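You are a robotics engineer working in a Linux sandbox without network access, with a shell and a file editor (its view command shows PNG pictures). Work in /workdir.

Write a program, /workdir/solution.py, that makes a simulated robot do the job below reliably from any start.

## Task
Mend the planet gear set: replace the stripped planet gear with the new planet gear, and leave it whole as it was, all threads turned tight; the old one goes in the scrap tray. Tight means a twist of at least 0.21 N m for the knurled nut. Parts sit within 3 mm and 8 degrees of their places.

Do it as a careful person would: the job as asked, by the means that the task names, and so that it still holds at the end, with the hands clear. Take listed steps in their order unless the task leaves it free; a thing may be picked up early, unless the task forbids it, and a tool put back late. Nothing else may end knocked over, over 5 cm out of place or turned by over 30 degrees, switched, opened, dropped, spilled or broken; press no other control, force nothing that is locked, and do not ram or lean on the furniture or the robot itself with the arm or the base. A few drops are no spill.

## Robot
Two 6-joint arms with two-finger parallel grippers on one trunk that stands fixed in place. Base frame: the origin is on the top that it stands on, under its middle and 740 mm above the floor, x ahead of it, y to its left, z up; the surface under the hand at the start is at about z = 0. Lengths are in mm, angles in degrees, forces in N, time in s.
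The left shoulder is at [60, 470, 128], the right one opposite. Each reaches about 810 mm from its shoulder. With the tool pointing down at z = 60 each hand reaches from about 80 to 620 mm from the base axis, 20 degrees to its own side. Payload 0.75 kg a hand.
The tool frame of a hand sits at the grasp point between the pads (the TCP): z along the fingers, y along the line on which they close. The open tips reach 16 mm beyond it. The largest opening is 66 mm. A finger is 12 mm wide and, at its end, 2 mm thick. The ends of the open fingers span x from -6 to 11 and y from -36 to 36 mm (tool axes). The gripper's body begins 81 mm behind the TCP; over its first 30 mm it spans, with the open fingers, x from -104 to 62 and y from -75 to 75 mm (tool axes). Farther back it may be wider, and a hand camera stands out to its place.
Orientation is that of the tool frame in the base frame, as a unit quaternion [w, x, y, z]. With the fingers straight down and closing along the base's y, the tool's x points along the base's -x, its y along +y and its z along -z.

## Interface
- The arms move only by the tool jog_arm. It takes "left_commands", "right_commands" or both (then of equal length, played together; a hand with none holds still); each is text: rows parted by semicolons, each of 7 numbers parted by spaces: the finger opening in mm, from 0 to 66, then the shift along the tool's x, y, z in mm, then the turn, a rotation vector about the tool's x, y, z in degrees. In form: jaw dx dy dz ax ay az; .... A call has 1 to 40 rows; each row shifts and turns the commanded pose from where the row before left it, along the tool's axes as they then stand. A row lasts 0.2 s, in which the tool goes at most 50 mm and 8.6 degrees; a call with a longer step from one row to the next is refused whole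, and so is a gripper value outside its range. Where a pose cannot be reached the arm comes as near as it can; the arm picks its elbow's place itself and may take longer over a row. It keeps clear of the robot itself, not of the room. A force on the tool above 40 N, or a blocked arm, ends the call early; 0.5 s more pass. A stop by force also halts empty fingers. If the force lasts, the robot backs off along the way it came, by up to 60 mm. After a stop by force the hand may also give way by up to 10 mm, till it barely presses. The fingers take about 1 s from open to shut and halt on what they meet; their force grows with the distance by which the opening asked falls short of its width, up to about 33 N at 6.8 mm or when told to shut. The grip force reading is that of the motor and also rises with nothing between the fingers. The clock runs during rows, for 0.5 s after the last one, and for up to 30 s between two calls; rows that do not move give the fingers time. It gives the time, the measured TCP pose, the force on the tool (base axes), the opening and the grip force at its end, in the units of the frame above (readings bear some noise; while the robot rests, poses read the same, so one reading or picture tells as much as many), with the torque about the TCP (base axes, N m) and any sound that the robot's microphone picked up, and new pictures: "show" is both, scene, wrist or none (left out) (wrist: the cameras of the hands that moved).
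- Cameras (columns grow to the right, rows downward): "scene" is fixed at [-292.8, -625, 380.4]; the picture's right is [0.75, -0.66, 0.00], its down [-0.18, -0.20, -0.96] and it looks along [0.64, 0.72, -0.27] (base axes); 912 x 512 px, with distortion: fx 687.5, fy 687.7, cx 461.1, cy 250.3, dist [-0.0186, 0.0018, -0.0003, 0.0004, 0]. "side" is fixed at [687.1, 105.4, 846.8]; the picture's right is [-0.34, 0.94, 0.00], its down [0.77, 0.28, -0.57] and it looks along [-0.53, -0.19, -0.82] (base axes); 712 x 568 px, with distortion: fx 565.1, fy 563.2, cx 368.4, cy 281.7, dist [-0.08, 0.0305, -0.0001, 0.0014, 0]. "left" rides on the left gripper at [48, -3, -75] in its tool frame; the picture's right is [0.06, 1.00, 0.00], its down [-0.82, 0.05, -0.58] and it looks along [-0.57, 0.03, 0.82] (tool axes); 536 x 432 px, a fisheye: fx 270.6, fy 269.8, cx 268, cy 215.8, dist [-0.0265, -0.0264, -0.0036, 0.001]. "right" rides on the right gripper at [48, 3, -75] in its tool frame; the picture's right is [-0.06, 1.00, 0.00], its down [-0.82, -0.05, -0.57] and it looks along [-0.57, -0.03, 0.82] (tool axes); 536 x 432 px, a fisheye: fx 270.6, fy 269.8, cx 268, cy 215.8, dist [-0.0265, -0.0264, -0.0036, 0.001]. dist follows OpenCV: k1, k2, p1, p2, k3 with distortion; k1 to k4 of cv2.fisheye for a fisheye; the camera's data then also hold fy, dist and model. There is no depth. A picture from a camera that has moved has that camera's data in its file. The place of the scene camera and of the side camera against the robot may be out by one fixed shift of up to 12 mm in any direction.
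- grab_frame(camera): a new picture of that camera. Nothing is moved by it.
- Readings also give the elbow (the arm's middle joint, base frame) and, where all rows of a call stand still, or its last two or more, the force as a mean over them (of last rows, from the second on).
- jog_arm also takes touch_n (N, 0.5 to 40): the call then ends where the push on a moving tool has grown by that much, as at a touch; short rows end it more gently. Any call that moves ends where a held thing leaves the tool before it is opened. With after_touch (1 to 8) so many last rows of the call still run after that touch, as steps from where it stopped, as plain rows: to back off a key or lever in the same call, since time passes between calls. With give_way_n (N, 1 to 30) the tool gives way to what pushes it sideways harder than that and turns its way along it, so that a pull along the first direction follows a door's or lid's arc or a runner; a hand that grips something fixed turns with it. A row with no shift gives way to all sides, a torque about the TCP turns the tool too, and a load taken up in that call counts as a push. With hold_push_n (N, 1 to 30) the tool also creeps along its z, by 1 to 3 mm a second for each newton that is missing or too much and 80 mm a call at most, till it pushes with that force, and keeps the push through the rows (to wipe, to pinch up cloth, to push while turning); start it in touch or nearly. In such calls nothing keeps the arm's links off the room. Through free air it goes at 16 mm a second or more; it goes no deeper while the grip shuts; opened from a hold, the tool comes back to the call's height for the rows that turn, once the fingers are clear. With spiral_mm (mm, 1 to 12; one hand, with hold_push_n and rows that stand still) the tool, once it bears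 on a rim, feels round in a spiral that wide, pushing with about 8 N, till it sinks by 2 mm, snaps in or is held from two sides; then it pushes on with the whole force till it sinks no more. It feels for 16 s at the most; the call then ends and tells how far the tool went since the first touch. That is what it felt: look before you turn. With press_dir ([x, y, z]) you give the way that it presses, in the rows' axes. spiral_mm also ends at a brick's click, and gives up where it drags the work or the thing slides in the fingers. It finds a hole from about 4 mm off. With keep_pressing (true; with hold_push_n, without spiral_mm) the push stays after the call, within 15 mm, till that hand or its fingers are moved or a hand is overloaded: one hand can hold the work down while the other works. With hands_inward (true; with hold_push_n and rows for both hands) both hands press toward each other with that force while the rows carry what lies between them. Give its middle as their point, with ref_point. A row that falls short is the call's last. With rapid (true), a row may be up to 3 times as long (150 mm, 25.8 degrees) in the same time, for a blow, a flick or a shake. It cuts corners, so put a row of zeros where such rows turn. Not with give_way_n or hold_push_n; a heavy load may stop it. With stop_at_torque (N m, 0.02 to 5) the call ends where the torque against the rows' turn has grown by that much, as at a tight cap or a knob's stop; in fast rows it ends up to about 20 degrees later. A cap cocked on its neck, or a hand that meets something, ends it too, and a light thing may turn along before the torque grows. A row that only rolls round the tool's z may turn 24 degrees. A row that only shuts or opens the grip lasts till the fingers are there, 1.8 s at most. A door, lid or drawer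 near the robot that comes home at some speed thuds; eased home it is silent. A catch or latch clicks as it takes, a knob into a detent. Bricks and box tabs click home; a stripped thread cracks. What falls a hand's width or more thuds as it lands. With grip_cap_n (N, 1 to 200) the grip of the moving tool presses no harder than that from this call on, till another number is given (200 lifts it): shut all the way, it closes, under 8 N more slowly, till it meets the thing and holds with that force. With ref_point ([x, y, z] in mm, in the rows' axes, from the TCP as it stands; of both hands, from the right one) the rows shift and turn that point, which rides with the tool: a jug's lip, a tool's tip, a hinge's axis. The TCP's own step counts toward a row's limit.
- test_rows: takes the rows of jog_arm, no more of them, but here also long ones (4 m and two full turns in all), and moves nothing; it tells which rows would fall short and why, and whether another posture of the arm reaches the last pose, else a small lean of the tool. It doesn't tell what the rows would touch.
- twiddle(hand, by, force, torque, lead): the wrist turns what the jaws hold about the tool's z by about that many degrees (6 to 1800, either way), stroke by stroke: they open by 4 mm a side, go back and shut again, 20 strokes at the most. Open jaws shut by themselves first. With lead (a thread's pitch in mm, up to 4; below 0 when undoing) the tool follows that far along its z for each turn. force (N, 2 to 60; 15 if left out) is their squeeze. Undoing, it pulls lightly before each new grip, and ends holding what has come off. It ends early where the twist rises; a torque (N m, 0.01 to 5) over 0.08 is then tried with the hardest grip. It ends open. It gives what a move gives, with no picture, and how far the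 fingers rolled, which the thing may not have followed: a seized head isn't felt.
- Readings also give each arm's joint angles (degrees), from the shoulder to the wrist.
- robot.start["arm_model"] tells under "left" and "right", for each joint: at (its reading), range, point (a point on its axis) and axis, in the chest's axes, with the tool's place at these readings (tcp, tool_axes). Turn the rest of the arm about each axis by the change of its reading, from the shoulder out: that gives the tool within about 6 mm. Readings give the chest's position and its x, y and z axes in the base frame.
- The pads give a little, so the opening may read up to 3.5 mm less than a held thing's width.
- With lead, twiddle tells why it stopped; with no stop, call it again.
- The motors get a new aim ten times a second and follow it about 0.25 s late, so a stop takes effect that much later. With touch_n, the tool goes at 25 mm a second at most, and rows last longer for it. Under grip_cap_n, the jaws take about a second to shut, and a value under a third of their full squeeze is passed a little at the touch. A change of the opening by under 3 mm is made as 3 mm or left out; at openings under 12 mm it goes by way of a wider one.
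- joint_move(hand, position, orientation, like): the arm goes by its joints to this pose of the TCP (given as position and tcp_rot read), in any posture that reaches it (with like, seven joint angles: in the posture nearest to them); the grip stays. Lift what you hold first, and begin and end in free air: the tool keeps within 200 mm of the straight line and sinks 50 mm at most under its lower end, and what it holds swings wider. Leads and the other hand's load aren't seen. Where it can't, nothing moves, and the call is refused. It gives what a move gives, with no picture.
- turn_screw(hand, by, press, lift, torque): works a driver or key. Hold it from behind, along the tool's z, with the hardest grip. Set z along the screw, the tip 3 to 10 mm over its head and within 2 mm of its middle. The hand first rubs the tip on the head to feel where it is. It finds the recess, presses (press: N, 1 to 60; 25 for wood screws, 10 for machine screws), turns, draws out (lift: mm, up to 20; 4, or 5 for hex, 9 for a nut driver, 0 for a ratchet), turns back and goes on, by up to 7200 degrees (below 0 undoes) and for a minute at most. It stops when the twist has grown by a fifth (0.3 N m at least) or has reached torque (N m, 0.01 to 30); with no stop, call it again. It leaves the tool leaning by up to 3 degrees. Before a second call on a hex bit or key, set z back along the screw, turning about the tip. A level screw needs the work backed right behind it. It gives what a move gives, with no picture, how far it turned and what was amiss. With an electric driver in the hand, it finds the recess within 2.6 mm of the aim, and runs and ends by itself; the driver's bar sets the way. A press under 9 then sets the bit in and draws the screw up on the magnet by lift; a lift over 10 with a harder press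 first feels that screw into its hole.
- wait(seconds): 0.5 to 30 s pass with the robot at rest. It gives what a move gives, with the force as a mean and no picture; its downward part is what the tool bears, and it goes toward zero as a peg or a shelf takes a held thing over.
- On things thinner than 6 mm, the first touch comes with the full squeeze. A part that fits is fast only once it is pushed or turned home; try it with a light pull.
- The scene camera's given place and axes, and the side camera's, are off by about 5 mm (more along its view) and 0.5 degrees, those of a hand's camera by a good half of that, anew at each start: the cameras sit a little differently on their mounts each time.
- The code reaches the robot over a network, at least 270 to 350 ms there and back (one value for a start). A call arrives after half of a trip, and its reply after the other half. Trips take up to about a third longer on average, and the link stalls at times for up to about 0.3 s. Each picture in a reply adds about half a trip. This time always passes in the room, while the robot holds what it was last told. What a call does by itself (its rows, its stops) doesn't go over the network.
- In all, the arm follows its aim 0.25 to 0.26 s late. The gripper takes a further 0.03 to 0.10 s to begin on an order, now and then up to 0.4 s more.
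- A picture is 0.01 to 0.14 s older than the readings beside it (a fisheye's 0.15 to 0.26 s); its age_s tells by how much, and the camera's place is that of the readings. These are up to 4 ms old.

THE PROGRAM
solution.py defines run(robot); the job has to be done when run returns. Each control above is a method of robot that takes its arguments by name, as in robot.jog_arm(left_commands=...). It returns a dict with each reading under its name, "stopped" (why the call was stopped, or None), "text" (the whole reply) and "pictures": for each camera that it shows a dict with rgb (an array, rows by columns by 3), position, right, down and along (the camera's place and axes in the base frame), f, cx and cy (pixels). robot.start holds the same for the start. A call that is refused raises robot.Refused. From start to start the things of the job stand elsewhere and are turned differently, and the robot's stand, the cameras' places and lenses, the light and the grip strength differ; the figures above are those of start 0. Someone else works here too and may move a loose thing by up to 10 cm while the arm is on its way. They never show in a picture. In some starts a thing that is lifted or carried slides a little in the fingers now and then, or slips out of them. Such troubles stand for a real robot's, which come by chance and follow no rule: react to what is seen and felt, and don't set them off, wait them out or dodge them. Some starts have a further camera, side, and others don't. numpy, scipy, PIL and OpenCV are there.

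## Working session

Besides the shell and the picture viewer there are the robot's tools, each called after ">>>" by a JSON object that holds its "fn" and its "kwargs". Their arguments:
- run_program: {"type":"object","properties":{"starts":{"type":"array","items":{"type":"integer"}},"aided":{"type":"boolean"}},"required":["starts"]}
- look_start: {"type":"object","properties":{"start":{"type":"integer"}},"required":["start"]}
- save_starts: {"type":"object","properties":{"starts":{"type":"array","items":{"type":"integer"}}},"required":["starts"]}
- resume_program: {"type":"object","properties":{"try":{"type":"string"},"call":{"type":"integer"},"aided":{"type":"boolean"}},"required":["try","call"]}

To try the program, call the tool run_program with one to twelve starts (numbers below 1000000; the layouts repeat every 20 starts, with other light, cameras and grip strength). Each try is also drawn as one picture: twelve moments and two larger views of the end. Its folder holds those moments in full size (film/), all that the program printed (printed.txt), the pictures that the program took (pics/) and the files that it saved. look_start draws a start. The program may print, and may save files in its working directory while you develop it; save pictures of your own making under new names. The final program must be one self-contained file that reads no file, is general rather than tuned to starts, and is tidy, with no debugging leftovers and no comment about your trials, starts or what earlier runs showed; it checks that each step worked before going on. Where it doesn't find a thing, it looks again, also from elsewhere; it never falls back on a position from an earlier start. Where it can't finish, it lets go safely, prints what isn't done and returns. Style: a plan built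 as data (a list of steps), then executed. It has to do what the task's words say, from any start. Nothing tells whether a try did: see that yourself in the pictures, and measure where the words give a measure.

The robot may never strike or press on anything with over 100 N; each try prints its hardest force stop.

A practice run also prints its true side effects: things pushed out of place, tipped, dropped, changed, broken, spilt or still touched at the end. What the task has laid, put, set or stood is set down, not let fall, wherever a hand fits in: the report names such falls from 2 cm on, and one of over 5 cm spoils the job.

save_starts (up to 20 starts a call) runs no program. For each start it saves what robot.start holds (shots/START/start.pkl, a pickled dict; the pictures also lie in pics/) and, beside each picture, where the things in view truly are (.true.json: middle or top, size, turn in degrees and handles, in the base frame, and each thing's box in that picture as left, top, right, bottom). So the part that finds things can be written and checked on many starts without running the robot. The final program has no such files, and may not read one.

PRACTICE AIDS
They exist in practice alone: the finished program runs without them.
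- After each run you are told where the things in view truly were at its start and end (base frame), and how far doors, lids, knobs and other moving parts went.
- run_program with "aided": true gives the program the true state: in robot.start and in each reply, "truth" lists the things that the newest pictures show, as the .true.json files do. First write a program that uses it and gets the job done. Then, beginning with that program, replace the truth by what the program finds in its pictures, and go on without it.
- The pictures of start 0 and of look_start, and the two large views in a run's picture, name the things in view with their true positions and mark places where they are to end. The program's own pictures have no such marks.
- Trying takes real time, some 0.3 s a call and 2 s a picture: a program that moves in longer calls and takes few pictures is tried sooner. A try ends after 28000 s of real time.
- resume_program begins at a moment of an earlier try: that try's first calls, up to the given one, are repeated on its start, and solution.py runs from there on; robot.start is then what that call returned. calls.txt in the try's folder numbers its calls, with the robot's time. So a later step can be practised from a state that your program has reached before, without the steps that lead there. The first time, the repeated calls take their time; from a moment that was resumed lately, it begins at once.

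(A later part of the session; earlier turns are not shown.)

View /workdir/v/a.png

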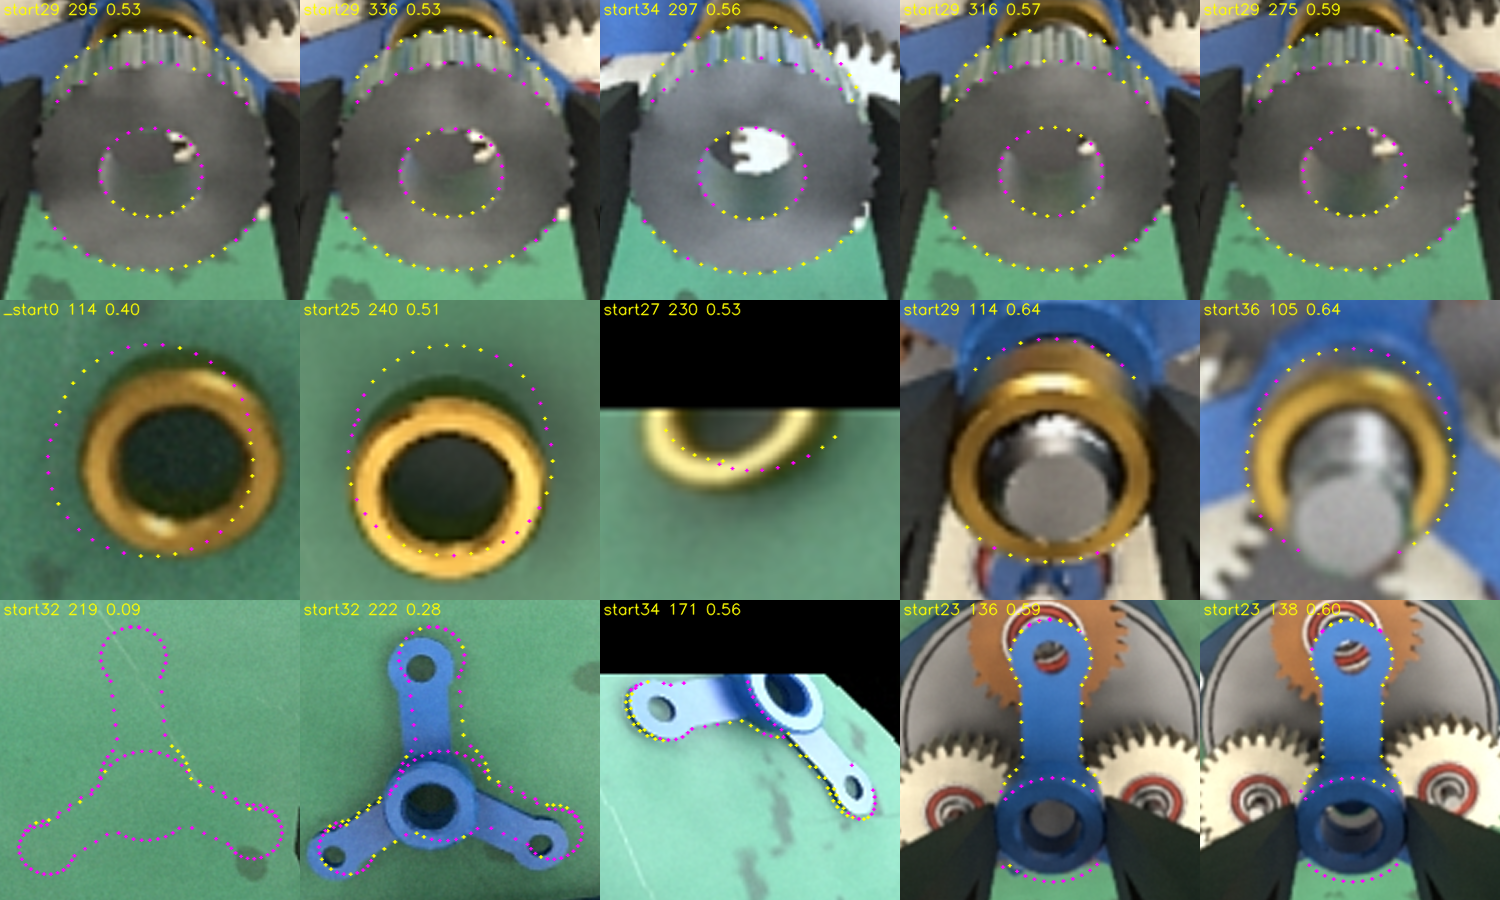

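View /workdir/v/b.png

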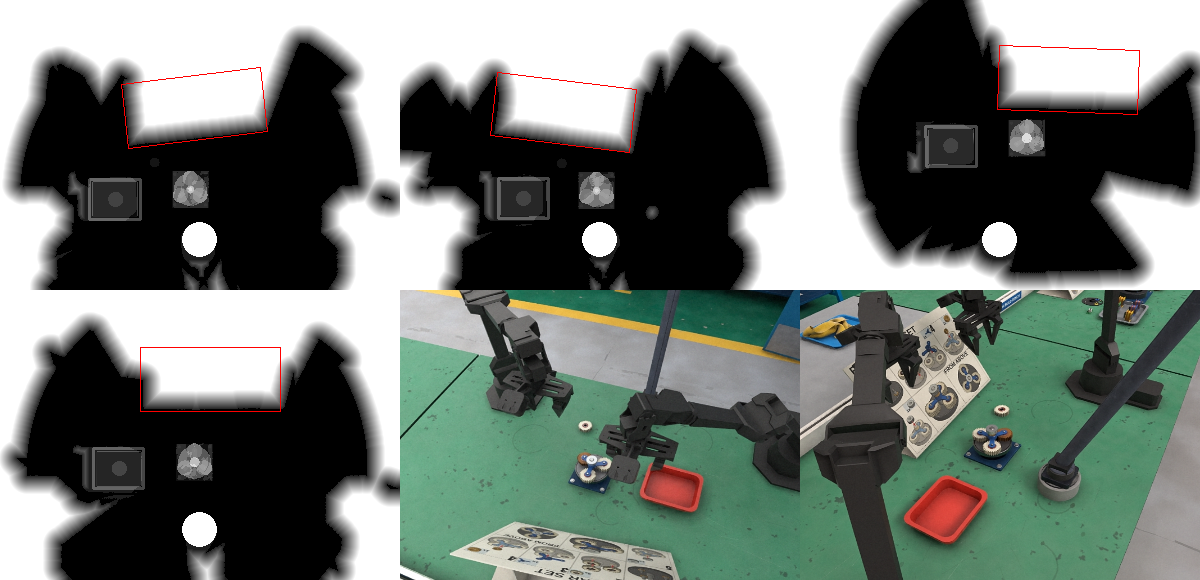

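```bash
cd /workdir && ls && wc -l src/*.py && cat src/e_job.py
```

```text
build.sh
dev
out.sh
pics
runs
shots
solution.py
src
start0
sum.sh
v
  103 src/a_geom.py
  184 src/b_model.py
  243 src/c_vision.py
  240 src/d_arm.py
   29 src/d_arm0.py
  607 src/e_job.py
 1406 total
# ---------------------------------------------------------------- the bench

class Bench:
    """A map of where the bench top was seen bare, and of how high things may stand elsewhere."""

    CELL, CORNER = 3.0, np.array([-150.0, -600.0])

    def __init__(self):
        self.cells = self.CORNER + self.CELL * np.moveaxis(np.indices((290, 400)), 0, -1)
        self.bare = np.zeros(self.cells.shape[:2], bool)

    def update(self, view, scene):
        eye = view.pose[:3, 3]
        slant = norm(self.cells - eye[:2], axis=2) / eye[2]
        pixels = view.pixels(np.dstack([self.cells, np.zeros(self.bare.shape)]))
        green = view.sample(pixels, view.tinted("green")) > 0
        covered = view.shows(pixels) & ~green & (slant < 0.7) & self.bare
        if covered.any():
            covered[covered] = view.trace(pixels[covered], scene)[0] < 0
        self.bare = (self.bare | green & (slant < 2)) & ~binary_opening(covered, np.ones((5, 5)))

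    def heights(self, scene, margin):
        """The height of what stands within margin mm of each cell. What is unknown may rise as a steep hill."""
        known = np.where(norm(self.cells, axis=2) < 52, 130.0, 0.0)
        for shape, pose in scene:
            near = norm(self.cells - pose[:2, 3], axis=2) < shape.radius + self.CELL
            eye = pose[:3, 3] + (0, 0, 1e4)
            rays = unit(np.c_[self.cells[near], np.zeros(near.sum())] - eye)
            reach = shape.hit(carry(inv(pose), eye), rays @ pose[:3, :3])[0]
            known[near] = np.maximum(known[near], eye[2] + reach * rays[:, 2])
        unknown = binary_opening(~self.bare & (maximum_filter(known, 7) == 0), np.ones((5, 5)))
        hills = np.minimum(2 * self.CELL * distance_transform_edt(unknown), 270)
        disc = cv2.getStructuringElement(cv2.MORPH_ELLIPSE, (2 * int(margin / self.CELL) + 1,) * 2)
        return cv2.dilate(np.maximum(known, hills), disc)

    def under(self, grid, points):
        index = np.clip(np.round((points[..., :2] - self.CORNER) / self.CELL), 0, np.subtract(grid.shape, 1))
        return grid[tuple(np.moveaxis(index.astype(int), -1, 0))]

    def depth(self, heights, points):
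        """How deep the deepest of these points lies in what stands on the bench."""
        return (self.under(heights, points) - points[..., 2]).max()


# ---------------------------------------------------------------- the job

SPARE = 14.0  # how much wider than a part the fingers open
HOVER = 32.0  # from how far above its grip a part is looked at
OVERVIEW = 200.0  # the height from which the bench is looked over
MAST_BERTH = 130.0  # how far the hand keeps from the robot's mast
STROKE = 290.0  # the turn of one stroke on the nut
TIGHT = 0.38  # the twist to be read in N m: the 0.21 that is asked, the wrist's own friction and a margin


class Job:
    """What is known of the things, and what the arms can do with them."""

    def __init__(self, robot):
        self.robot, self.bench = robot, Bench()
        self.arms = [Arm(robot, hand) for hand in ("left", "right")]
        self.arm = None  # the arm at work; the other one is parked
        self.poses, self.seats = {}, {}
        self.mounted = set()  # what is on the carrier
        self.missed = {}  # where the things that have gone missing last were
        self.load = None  # the part in the fingers
        self.first_hold = self.hold = None  # its pose in the tool frame when gripped, and as last seen

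    def scene(self, without=()):
        return [(LOOKS[name].shape, pose) for name, pose in self.poses.items() if name not in without]

    # ------------------------------------------------------------ looking

    def look(self, tolerance=np.inf):
        """A picture from the working hand, whose pose is first corrected by the gear set, if that shows."""
        arm = self.arm
        view, tool = arm.view(), arm.pose
        if self.load:
            self.poses[self.load] = tool @ self.hold
        landmarks = sorted(self.mounted - {"nut", "collar", self.load})
        if not landmarks or arm.mount is None:
            return view

        def edges_at(pose):
            return view.edges([(LOOKS[name].shape, pose @ inv(tool) @ self.poses[name]) for name in landmarks],
                              self.scene(without=landmarks))

        doubt = spread([25] * 3 + [6] * 3)
        fit = view.align(edges_at, tool, tool, doubt)
        if fit.support < 0.65 and (arm.sighting is None or fit.count > 100):
            span, yaws = (70, (-10, -5, 0, 5, 10)) if arm.sighting is None else (12, (-2, 0, 2))
            start = view.search(edges_at(tool), tool, span, yaws, (-span / 6, 0, span / 6))
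            fit = view.align(edges_at, start, tool, doubt, (8, 6, 4, 3, 2.5, 2))
        self.fit = fit  # DEV
        seen = tool @ inv(fit.pose) @ tool
        if fit.support > 0.62 and fit.count > 150 and norm(gap(seen, tool)[:3]) < tolerance:
            arm.learn(seen, fit.covariance)
            view.pose = arm.pose @ arm.mount
        if self.load:
            self.poses[self.load] = arm.pose @ self.hold
        if arm.sighting is not None:
            self.bench.update(view, self.scene())
        return view

    def look_at_gear_set(self):
        view = self.look()
        if self.arm.sighting is not self.arm.read:
            raise Trouble("the gear set does not show clearly")
        return view

    def look_over(self, place, roll):
        """A picture from high over a place, or from as near to it as the arm gets."""
        arm = self.arm
        goal = shift(*place[:2, 3], OVERVIEW) @ yawed(arm.heading(place))
        while arm.strain(goal) > 0.94:
            goal = goal @ shift(x=-5)
        self.travel(goal @ yawed(roll) @ DOWN, WIDE)
        return self.look()

    def outlooks(self, near):
        """Pictures from ever more places, beginning over the given one."""
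        if near is not None:
            for roll in (0, 120, -120):
                yield self.look_over(near, roll)
        for camera in ("side", "scene"):
            if camera in self.robot.start["pictures"]:
                yield View(self.robot.grab_frame(camera=camera)["pictures"][camera])
        for y, x in itertools.product((-60, -220, 60, 220), (160, 300)):
            self.use(min(self.arms, key=lambda arm: arm.strain(shift(x, y))))
            for roll in (-90, 90):
                yield self.look_over(shift(x, y), roll)

    def spot(self, name, view):
        """Looks for a thing in a picture, first where it should be, and notes its pose."""
        looks, others = LOOKS[name], self.scene(without=[name])
        guesses = [(self.poses[name], 10)] if name in self.poses else []
        guesses += [(shift(x, y), 10 + 0.6 * looks.shape.radius) for x, y in view.patches(looks)]
        for guess, span in guesses:
            pose = view.recognise(looks, guess, span, others)
            if pose is not None:
                self.poses[name] = levelled(pose)
                return True
        return False

    def lose(self, name):
        self.mounted.discard(name)
        self.missed[name] = self.poses.pop(name)

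    def find(self, name):
        if name not in self.poses and not any(self.spot(name, view) for view in self.outlooks(self.missed.get(name))):
            raise Trouble(f"the {name} is nowhere to be seen")
        return self.poses[name]

    def height_on_pin(self, name, view):
        """How high a part's foot is on its pin or stud; None if it is not seen there."""
        looks, others, part, seat = LOOKS[name], self.scene(without=[name]), PARTS[name], self.seats[name]

        def edges_at(pose):
            return view.edges([(looks.shape, pose)], others)

        fits = [view.align(edges_at, start, start, spread((0.3, 0.3, 3, 1, 1, 1)), (4, 2.5, 2))
                for start in (at_height(seat, z) for z in np.arange(part.seat, min(part.entry, part.seat + 16), 3))]
        fit = max(fits, key=lambda f: f.support * f.count / (f.count + 10))
        self.pinfit = fit, view.likeness(looks, fit.pose, others)  # DEV
        if fit.support < 0.5 or apart(fit.pose, seat) > 2.5 or view.likeness(looks, fit.pose, others) < 0.3:
            return None
        self.poses[name] = at_height(seat, fit.pose[2, 3])
        return fit.pose[2, 3]

    def watch_load(self, view):
        """Notes how the part now sits in the fingers."""
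        name, tool = self.load, self.arm.pose
        others = self.scene(without=[name])
        fit = view.align(lambda pose: view.edges([(LOOKS[name].shape, pose)], others), tool @ self.hold,
                         tool @ self.first_hold, spread((2, 0.4, 1, 0.5, 2, 2), tool), (8, 6, 4, 2.5, 2))
        self.loadfit = fit  # DEV
        if fit.support < 0.5 or not self.grips(name):
            raise Trouble(f"the {name} does not sit in the fingers as it should")
        self.poses[name], self.hold = fit.pose, inv(tool) @ fit.pose
        if tilt_of(self.hold) < 2.5:
            self.hold = inv(DOWN) @ levelled(DOWN @ self.hold)

    def grips(self, name):
        return self.arm.jaw == 0 and abs(self.arm.opening - PARTS[name].width) < 3.5

    # ------------------------------------------------------------ moving

    def bulk(self, opening):
        """Points on the underside of the hand and of its load, in tool axes."""
        if self.load:
            shape = LOOKS[self.load].shape
            return np.r_[hand_points(opening), carry(self.hold, shape.points[::3] * (1, 1, 0))]
        return hand_points(opening)

    def travel(self, goal, jaw=None):
        """Takes the working hand to a pose, over whatever stands between."""
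        arm, start = self.arm, self.arm.pose
        heights = self.bench.heights(self.scene(without=[self.load]), margin=9)
        points = np.r_[self.bulk(arm.opening), self.bulk(jaw or arm.opening)]
        ends = [(*pose[:2, 3], arm.heading(pose) + arm.roll_at(pose)) for pose in (start, goal)]
        way = np.linspace(*ends, 2 + int(norm(np.subtract(*ends)) / 6))
        safe = min(OVERVIEW, 9 + max(self.bench.depth(heights, carry(shift(x, y) @ yawed(yaw) @ DOWN, points))
                                     for x, y, yaw in way))
        if start[2, 3] < safe - 3:
            arm.move(at_height(start, safe), pace=15)
        arm.jaw = arm.jaw if jaw is None else jaw
        if norm(way[:, :2], axis=1).min() < min(MAST_BERTH, *norm(way[[0, -1], :2], axis=1)) - 5:
            arm.move(shift(220, way[:, 1].mean(), OVERVIEW) @ yawed(way[:, 2].mean()) @ DOWN)
        if goal[2, 3] < safe - 3:
            arm.move(at_height(goal, safe))
        arm.move(goal)

    def park(self, arm):
        goal = shift(230, 300 * np.sign(arm.chain.shoulder[1]), 250) @ DOWN
        if arm is self.arm:
            self.travel(goal, WIDE)
            self.arm = None
        else:
            arm.move(goal)

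    def use(self, arm):
        """Puts this arm to work; the first time, it looks at the gear set to learn where it truly is."""
        if self.arm not in (None, arm):
            self.park(self.arm)
        self.arm = arm
        for roll in (0, 60, -60):
            if arm.sighting is None and self.mounted:
                self.look_over(self.poses["carrier"], roll)
        if arm.sighting is None and self.mounted:
            raise Trouble(f"the {arm.hand} hand cannot make out the gear set")

    def easiest(self, name, tools):
        """Of these poses of the hand at a part, the one with the most room and the least turning."""
        arm, points = self.arm, hand_points(PARTS[name].width + SPARE)
        tight, roomy = (self.bench.heights(self.scene(without=[name]), margin) for margin in (3, 15))

        def cost(tool):
            depths = [max(0, self.bench.depth(heights, carry(tool, points))) for heights in (tight, roomy)]
            roll = arm.roll_at(tool)
            return 1e4 * (abs(roll) > ROLL_LIMIT) + 100 * depths[0] + 5 * depths[1] + abs(roll) / 10 \
                + abs(roll - arm.roll_at(arm.pose)) / 10

        for tool in sorted(tools, key=cost):
            if arm.is_allowed(tool):
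                return tool
        raise Trouble(f"the hand has no room at the {name}")

    def hand_yaws(self, name, place):
        """The yaws under which the hand may hold a part at a place."""
        if name == "retainer":
            return [yaw_of(place) + 60 + angle for angle in PIN_ANGLES]
        if PARTS[name] is GEAR and norm(gap(place, self.seats[name])[:3]) < 20:
            inward = bearing(self.poses["carrier"][:2, 3] - place[:2, 3])
            return [min((inward + turned for turned in (0, 25, -25)),
                        key=lambda yaw: abs(wrap(yaw - self.arm.heading(place))) > ROLL_LIMIT)]
        return range(0, 360, 15)

    def grip_pose(self, name, yaw):
        part = PARTS[name]
        return shift(*self.poses[name][:3, 3]) @ yawed(yaw) @ shift(part.offset, 0, part.tips + TIP) @ DOWN

    def best_grip(self, name):
        return self.easiest(name, [self.grip_pose(name, yaw) for yaw in self.hand_yaws(name, self.poses[name])])

    def placing_pose(self, place, yaw):
        """The pose of the hand, of about this yaw, that brings its load to a place."""
        turned = yaw - yaw_of(place @ inv(self.hold))
        if self.load == "retainer":
            turned -= wrap(turned, 120)
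        return place @ yawed(turned) @ inv(self.hold)

    def placing_yaw(self, place):
        return yaw_of(self.easiest(self.load, [self.placing_pose(place, yaw)
                                               for yaw in self.hand_yaws(self.load, place)]))

    @staticmethod
    def within_reach(arm, place):
        return arm.reaches(at_height(place, 130 if place[2, 3] > 30 else 85))

    def room(self, name):
        """For each cell of the bench, the room that this part would have around it there."""
        bare = self.bench.heights(self.scene(without=[name]), margin=0) == 0
        return self.bench.CELL * distance_transform_edt(bare) - LOOKS[name].shape.radius

    def free_place(self, name, arms):
        """A roomy place on the bench near the gear set, which these arms reach with ease."""
        cells, room = self.bench.cells, self.room(name)
        cost = norm(cells - self.poses["carrier"][:2, 3], axis=2) - 4 * np.minimum(room, 45) + 1e4 * (room < 20)
        cost += 1e4 * ((norm(cells, axis=2) < 150) | (cells[..., 0] < 70))
        for arm in arms:
            distance = norm(cells - arm.chain.shoulder[:2], axis=2)
            cost += 0.5 * np.maximum(distance - 430, 0) + 1e4 * (abs(distance - 390) > 160)
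        if cost.min() > 5e3:
            raise Trouble(f"there is no room on the bench for the {name}")
        return shift(*cells.reshape(-1, 2)[cost.argmin()])

    # ------------------------------------------------------------ handling

    def shut_on(self, name):
        self.arm.set_jaw(0)
        if not self.grips(name):
            raise Trouble(f"the fingers did not get hold of the {name}")
        self.load, self.hold = name, inv(self.arm.pose) @ self.poses[name]
        self.hold[1, 3] = 0
        self.first_hold = self.hold

    def let_go(self, rise=HOVER):
        arm = self.arm
        if self.load:
            self.poses[self.load], self.load = levelled(arm.pose @ self.hold), None
        arm.relax()
        arm.set_jaw(min(WIDE, max(arm.opening, 20) + SPARE))
        arm.move(raised(arm.pose, rise), pace=10)

    def comes_up(self, start, rise):
        """Raises the hand by so much over the start; says whether it got there and the carrier stayed down."""
        arm = self.arm
        arm.move(raised(start, rise), pace=4, free=False)
        self.look(tolerance=2.5)
        return arm.sighting is arm.read and arm.pose[2, 3] > start[2, 3] + rise - 4.5

    def draw_off(self, name):
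        """Draws the held part up till it is clear of its pin or stud. The carrier only stands in its base."""
        arm, start = self.arm, self.arm.pose
        rise = max(PARTS[name].entry + 6 - (start @ self.hold)[2, 3], 1)
        for _ in range(3):
            if all(self.comes_up(start, share * rise) for share in np.linspace(0, 1, int(np.ceil(rise / 10)) + 1)[1:]):
                self.mounted.discard(name)
                return
            arm.move(start, pace=4, free=False)
        raise Trouble(f"the {name} sticks")

    def hover_over(self, name, destination):
        """Brings the hand best suited to take a part there over that part, following it if it has been moved."""
        for _ in range(6):
            pose = self.find(name)
            arms = [arm for arm in self.arms if self.within_reach(arm, pose)]
            if not arms:
                raise Trouble(f"the {name} is out of reach")
            self.use(min(arms, key=lambda arm: max(arm.strain(pose), arm.strain(destination)) - 0.05 * (arm is self.arm)
                         - self.within_reach(arm, destination)))
            self.travel(raised(self.best_grip(name), HOVER), WIDE)
            if name in self.mounted:
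                if self.height_on_pin(name, self.look_at_gear_set()) is not None:
                    return
                self.lose(name)
            elif not self.spot(name, self.look()):
                self.lose(name)
            elif apart(pose, self.poses[name]) < 10 and abs(wrap(yaw_of(pose) - yaw_of(self.poses[name]))) < 15:
                return
        raise Trouble(f"the {name} is not where it seems to be")

    def pick_up(self, name, destination):
        self.hover_over(name, destination)
        arm = self.arm
        if name == "nut" and name in self.mounted:
            self.unscrew()
        else:
            yaw = min(self.hand_yaws(name, self.poses[name]), key=lambda yaw: abs(wrap(yaw - yaw_of(arm.pose))))
            arm.jaw = PARTS[name].width + SPARE
            arm.move(raised(self.grip_pose(name, yaw), 18), pace=8)
            arm.settle(self.grip_pose(name, yaw))
            view = self.look()
            if name not in self.mounted and not self.spot(name, view):
                self.lose(name)
            if name not in self.poses or not arm.is_at(self.grip_pose(name, yaw), 5):
                raise Trouble(f"the {name} is not between the fingers")
            if not arm.is_at(self.grip_pose(name, yaw), 1.2):
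                arm.settle(self.grip_pose(name, yaw))
            self.shut_on(name)
        if name in self.mounted:
            self.draw_off(name)
        else:
            arm.move(raised(arm.pose, 10), pace=5, free=False)

    def set_down(self, place, yaw):
        name = self.load
        self.arm.move(raised(self.placing_pose(place, yaw), -2.5), pace=5, free=False)
        if (self.arm.pose @ self.hold)[2, 3] > place[2, 3] + 7:
            raise Trouble(f"the {name} does not get down to its place")
        self.let_go()
        self.poses[name] = at_height(self.poses[name], place[2, 3])
        if not self.spot(name, self.look()):
            self.lose(name)
            raise Trouble(f"the {name} does not lie where it was put")

    def lay_down(self, arms):
        """Sets the load down on the bench, within reach of these arms."""
        name = self.load
        for _ in range(3):
            place = self.free_place(name, arms) @ yawed(yaw_of(self.arm.pose @ self.hold))
            yaw = self.placing_yaw(place)
            self.travel(raised(self.placing_pose(place, yaw), 22))
            self.look()
            if self.bench.under(self.room(name), place[:3, 3]) > 12:
                return self.set_down(place, yaw)
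        raise Trouble(f"there is no room on the bench for the {name}")

    def fetch(self, name, destination):
        """Gets a part into a hand that reaches the destination, by way of the bench if need be."""
        self.pick_up(name, destination)
        if not self.within_reach(self.arm, destination):
            self.lay_down(self.arms)
            self.pick_up(name, destination)

    def slide_on(self, name, depth, yaw=None):
        """Brings the load over its pin or stud and lowers it till its foot is at that depth."""
        arm, seat, entry = self.arm, self.seats[name], PARTS[name].entry
        yaw = self.placing_yaw(seat) if yaw is None else yaw

        def over(height):
            return self.placing_pose(at_height(seat, height), yaw)

        def sinks_to(height):
            for x, y, twist in ((0, 0, 0), (1.5, 0, 2), (-1.5, 0, -2), (0, 1.5, 4), (0, -1.5, -4)):
                arm.move(nudged(over(height - 3), np.r_[x, y, 0, 0, 0, twist]), pace=3, free=False)
                if (arm.pose @ self.hold)[2, 3] < height + 1.8:
                    return True
            return False

        self.travel(over(entry + 12))
        for _ in range(4):
            for height in (entry + 6, entry + 1.5):
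                self.watch_load(self.look_at_gear_set())
                if tilt_of(self.hold) > 10:
                    raise Trouble(f"the {name} has tipped in the fingers")
                arm.move(over(height), pace=5)
            steps = np.linspace(entry, depth, int(np.ceil((entry - depth) / 7)) + 1)[1:]
            if apart(arm.pose, over(entry)) < 1.3 and all(sinks_to(height) for height in steps):
                return
            arm.move(at_height(arm.pose, over(entry + 12)[2, 3]), pace=5, free=False)
        raise Trouble(f"the {name} does not go on")

    # ------------------------------------------------------------ the nut

    def grip_nut(self, roll, tips):
        """Takes the nut on the stud anew, with the wrist rolled so far; gives the height of its foot."""
        arm, part = self.arm, PARTS["nut"]
        yaw = arm.heading(self.seats["nut"]) + roll
        if self.load:
            self.load = None
            arm.set_jaw(part.width + SPARE)
        arm.jaw = part.width + SPARE
        arm.roll(roll - arm.roll_at(arm.pose))
        height = self.height_on_pin("nut", self.look_at_gear_set())
        if height is None:
            raise Trouble("the nut is not on the stud")
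        grip = raised(self.grip_pose("nut", yaw), tips - part.tips)
        if arm.pose[2, 3] > grip[2, 3] + 22:
            arm.move(raised(grip, 16), pace=8)
        if not arm.is_at(grip, 1.1):
            arm.settle(grip)
        self.shut_on("nut")
        arm.relax()
        return height

    def unscrew(self):
        """Undoes the nut stroke by stroke. Once it should be off the thread, it is tried with a light pull."""
        arm, rise, level = self.arm, THREAD_PITCH * STROKE / 360, PARTS["nut"].seat
        for _ in range(14):
            seen = self.grip_nut(-STROKE / 2, 1)
            level = np.clip(level, seen - 1.7, seen + 0.2) + rise
            arm.roll(20, 2.5, pace=4)
            arm.roll(STROKE - 20, rise)
            if level > THREAD_START:
                self.hold = self.first_hold = shift(z=self.hold[2, 3]) @ DOWN
                start = arm.pose
                if self.comes_up(start, 8):
                    return
                arm.move(start, pace=3, free=False)
                arm.relax()
        raise Trouble("the nut does not come off")

    def run_down(self):
        """Turns the nut down the thread till it meets the collar."""
        for _ in range(14):
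            height = self.grip_nut(STROKE / 2, -1)
            near = height < PARTS["nut"].seat + 3
            if not self.arm.roll(-STROKE, -THREAD_PITCH * STROKE / 360 - 3, 6 if near else 20, stop_at_torque=0.15):
                return
        raise Trouble("the nut does not run down its thread")

    # ------------------------------------------------------------ the steps

    def survey(self):
        for arm in self.arms:
            self.park(arm)
        carrier = at_height(self.find("gear set"), 0)
        pins = [carrier @ shift(x, y, GEAR.seat) for x, y in PINS]
        self.seats = {name: at_height(carrier, part.seat) for name, part in PARTS.items()}
        self.poses = {"carrier": carrier, **dict(zip(("new gear", "second gear", "third gear"), pins)),
                      **{name: self.seats[name] for name in ("retainer", "collar", "nut")}}
        self.mounted = set(self.poses)
        self.use(min(self.arms, key=lambda arm: arm.strain(carrier)))
        views = [self.look_over(carrier, roll) for roll in (135, 45, -45, -135)]
        face = np.c_[15 * round_about(np.arange(40.0)), np.full(40, 14)]
        brown = [np.mean([view.sample(view.pixels(carry(pin, face)), view.tinted(*LOOKS["old gear"].tints))
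                          for view in views]) for pin in pins]
        if sorted(brown)[2] < sorted(brown)[1] + 0.25:
            raise Trouble("the stripped gear cannot be told from the others")
        del self.poses["new gear"]
        self.poses.update(zip(("second gear", "third gear", "old gear"), (pins[k] for k in np.argsort(brown))))
        self.seats["old gear"] = self.seats["new gear"] = self.poses["old gear"]
        self.mounted = set(self.poses)
        for name in ("tray", "new gear"):
            if not any(self.spot(name, view) for view in views):
                self.find(name)

    def take_off(self, name):
        if name in self.mounted:
            self.pick_up(name, self.seats[name])
            self.lay_down([self.arm])
        self.find(name)

    def scrap(self, name):
        self.fetch(name, self.find("tray"))
        for _ in range(4):
            place = at_height(self.poses["tray"], 4)
            yaw = self.placing_yaw(place)
            self.travel(raised(self.placing_pose(place, yaw), 60))
            self.spot("tray", self.look())
            if apart(place, self.poses["tray"]) < 12:
                return self.set_down(place, yaw)
        raise Trouble("the tray is not where it seems to be")

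    def put_on(self, name):
        self.fetch(name, self.seats[name])
        depth = THREAD_START if name == "nut" else PARTS[name].seat
        self.slide_on(name, depth, self.arm.heading(self.seats[name]) + STROKE / 2 if name == "nut" else None)
        if name == "nut":
            self.arm.roll(-STROKE, -1)
            self.mounted.add(name)
            return
        self.let_go()
        height = self.height_on_pin(name, self.look_at_gear_set())
        if height is None or height > depth + 2:
            raise Trouble(f"the {name} is not on its seat")
        self.poses[name] = self.seats[name]
        self.mounted.add(name)

    def tighten(self):
        arm = self.arm
        self.run_down()
        arm.relax()
        height = self.grip_nut(20, -3)
        if height > PARTS["nut"].seat + 2:
            raise Trouble("the nut jams on its thread")
        for _ in range(25):
            arm.roll(-2, rest=3)
            if arm.twist > TIGHT:
                self.let_go()
                return
        raise Trouble("the nut does not get tight")

    def withdraw(self):
        if self.arm:
            self.park(self.arm)

    def recover(self):
        """Empties the working hand safely after a step has gone wrong."""
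        if self.load and not self.grips(self.load):
            self.poses[self.load] = self.arm.pose
            self.lose(self.load)
            self.load = None
        if self.load and self.load not in self.mounted:
            self.lay_down([self.arm])
        elif self.arm:
            self.let_go()


Step = namedtuple("Step", "words action things", defaults=((),))
PLAN = [
    Step("find the gear set, the scrap tray and the new gear", Job.survey),
    Step("unscrew the nut", Job.take_off, ("nut",)),
    Step("take the collar off", Job.take_off, ("collar",)),
    Step("take the retainer off", Job.take_off, ("retainer",)),
    Step("put the stripped gear in the scrap tray", Job.scrap, ("old gear",)),
    Step("put the new gear on its pin", Job.put_on, ("new gear",)),
    Step("put the retainer back", Job.put_on, ("retainer",)),
    Step("put the collar back", Job.put_on, ("collar",)),
    Step("start the nut on its thread", Job.put_on, ("nut",)),
    Step("turn the nut tight", Job.tighten),
    Step("take the hands clear", Job.withdraw),
]
ATTEMPTS = 4


def succeeds(job, words, action, things=()):
    try:
        action(job, *things)
    except (Trouble, job.robot.Refused) as trouble:
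        print(f"Trouble when trying to {words}: {trouble}")
        return False
    return True


def run(robot):
    job = Job(robot)
    for index, step in enumerate(PLAN):
        for _ in range(ATTEMPTS):
            if succeeds(job, *step):
                break
            succeeds(job, "free the hand", Job.recover)
        else:
            succeeds(job, "take the hands clear", Job.withdraw)
            print("Not done: " + "; ".join(step.words for step in PLAN[index:]) + ".")
            return
    print("The gear set is mended.")
```

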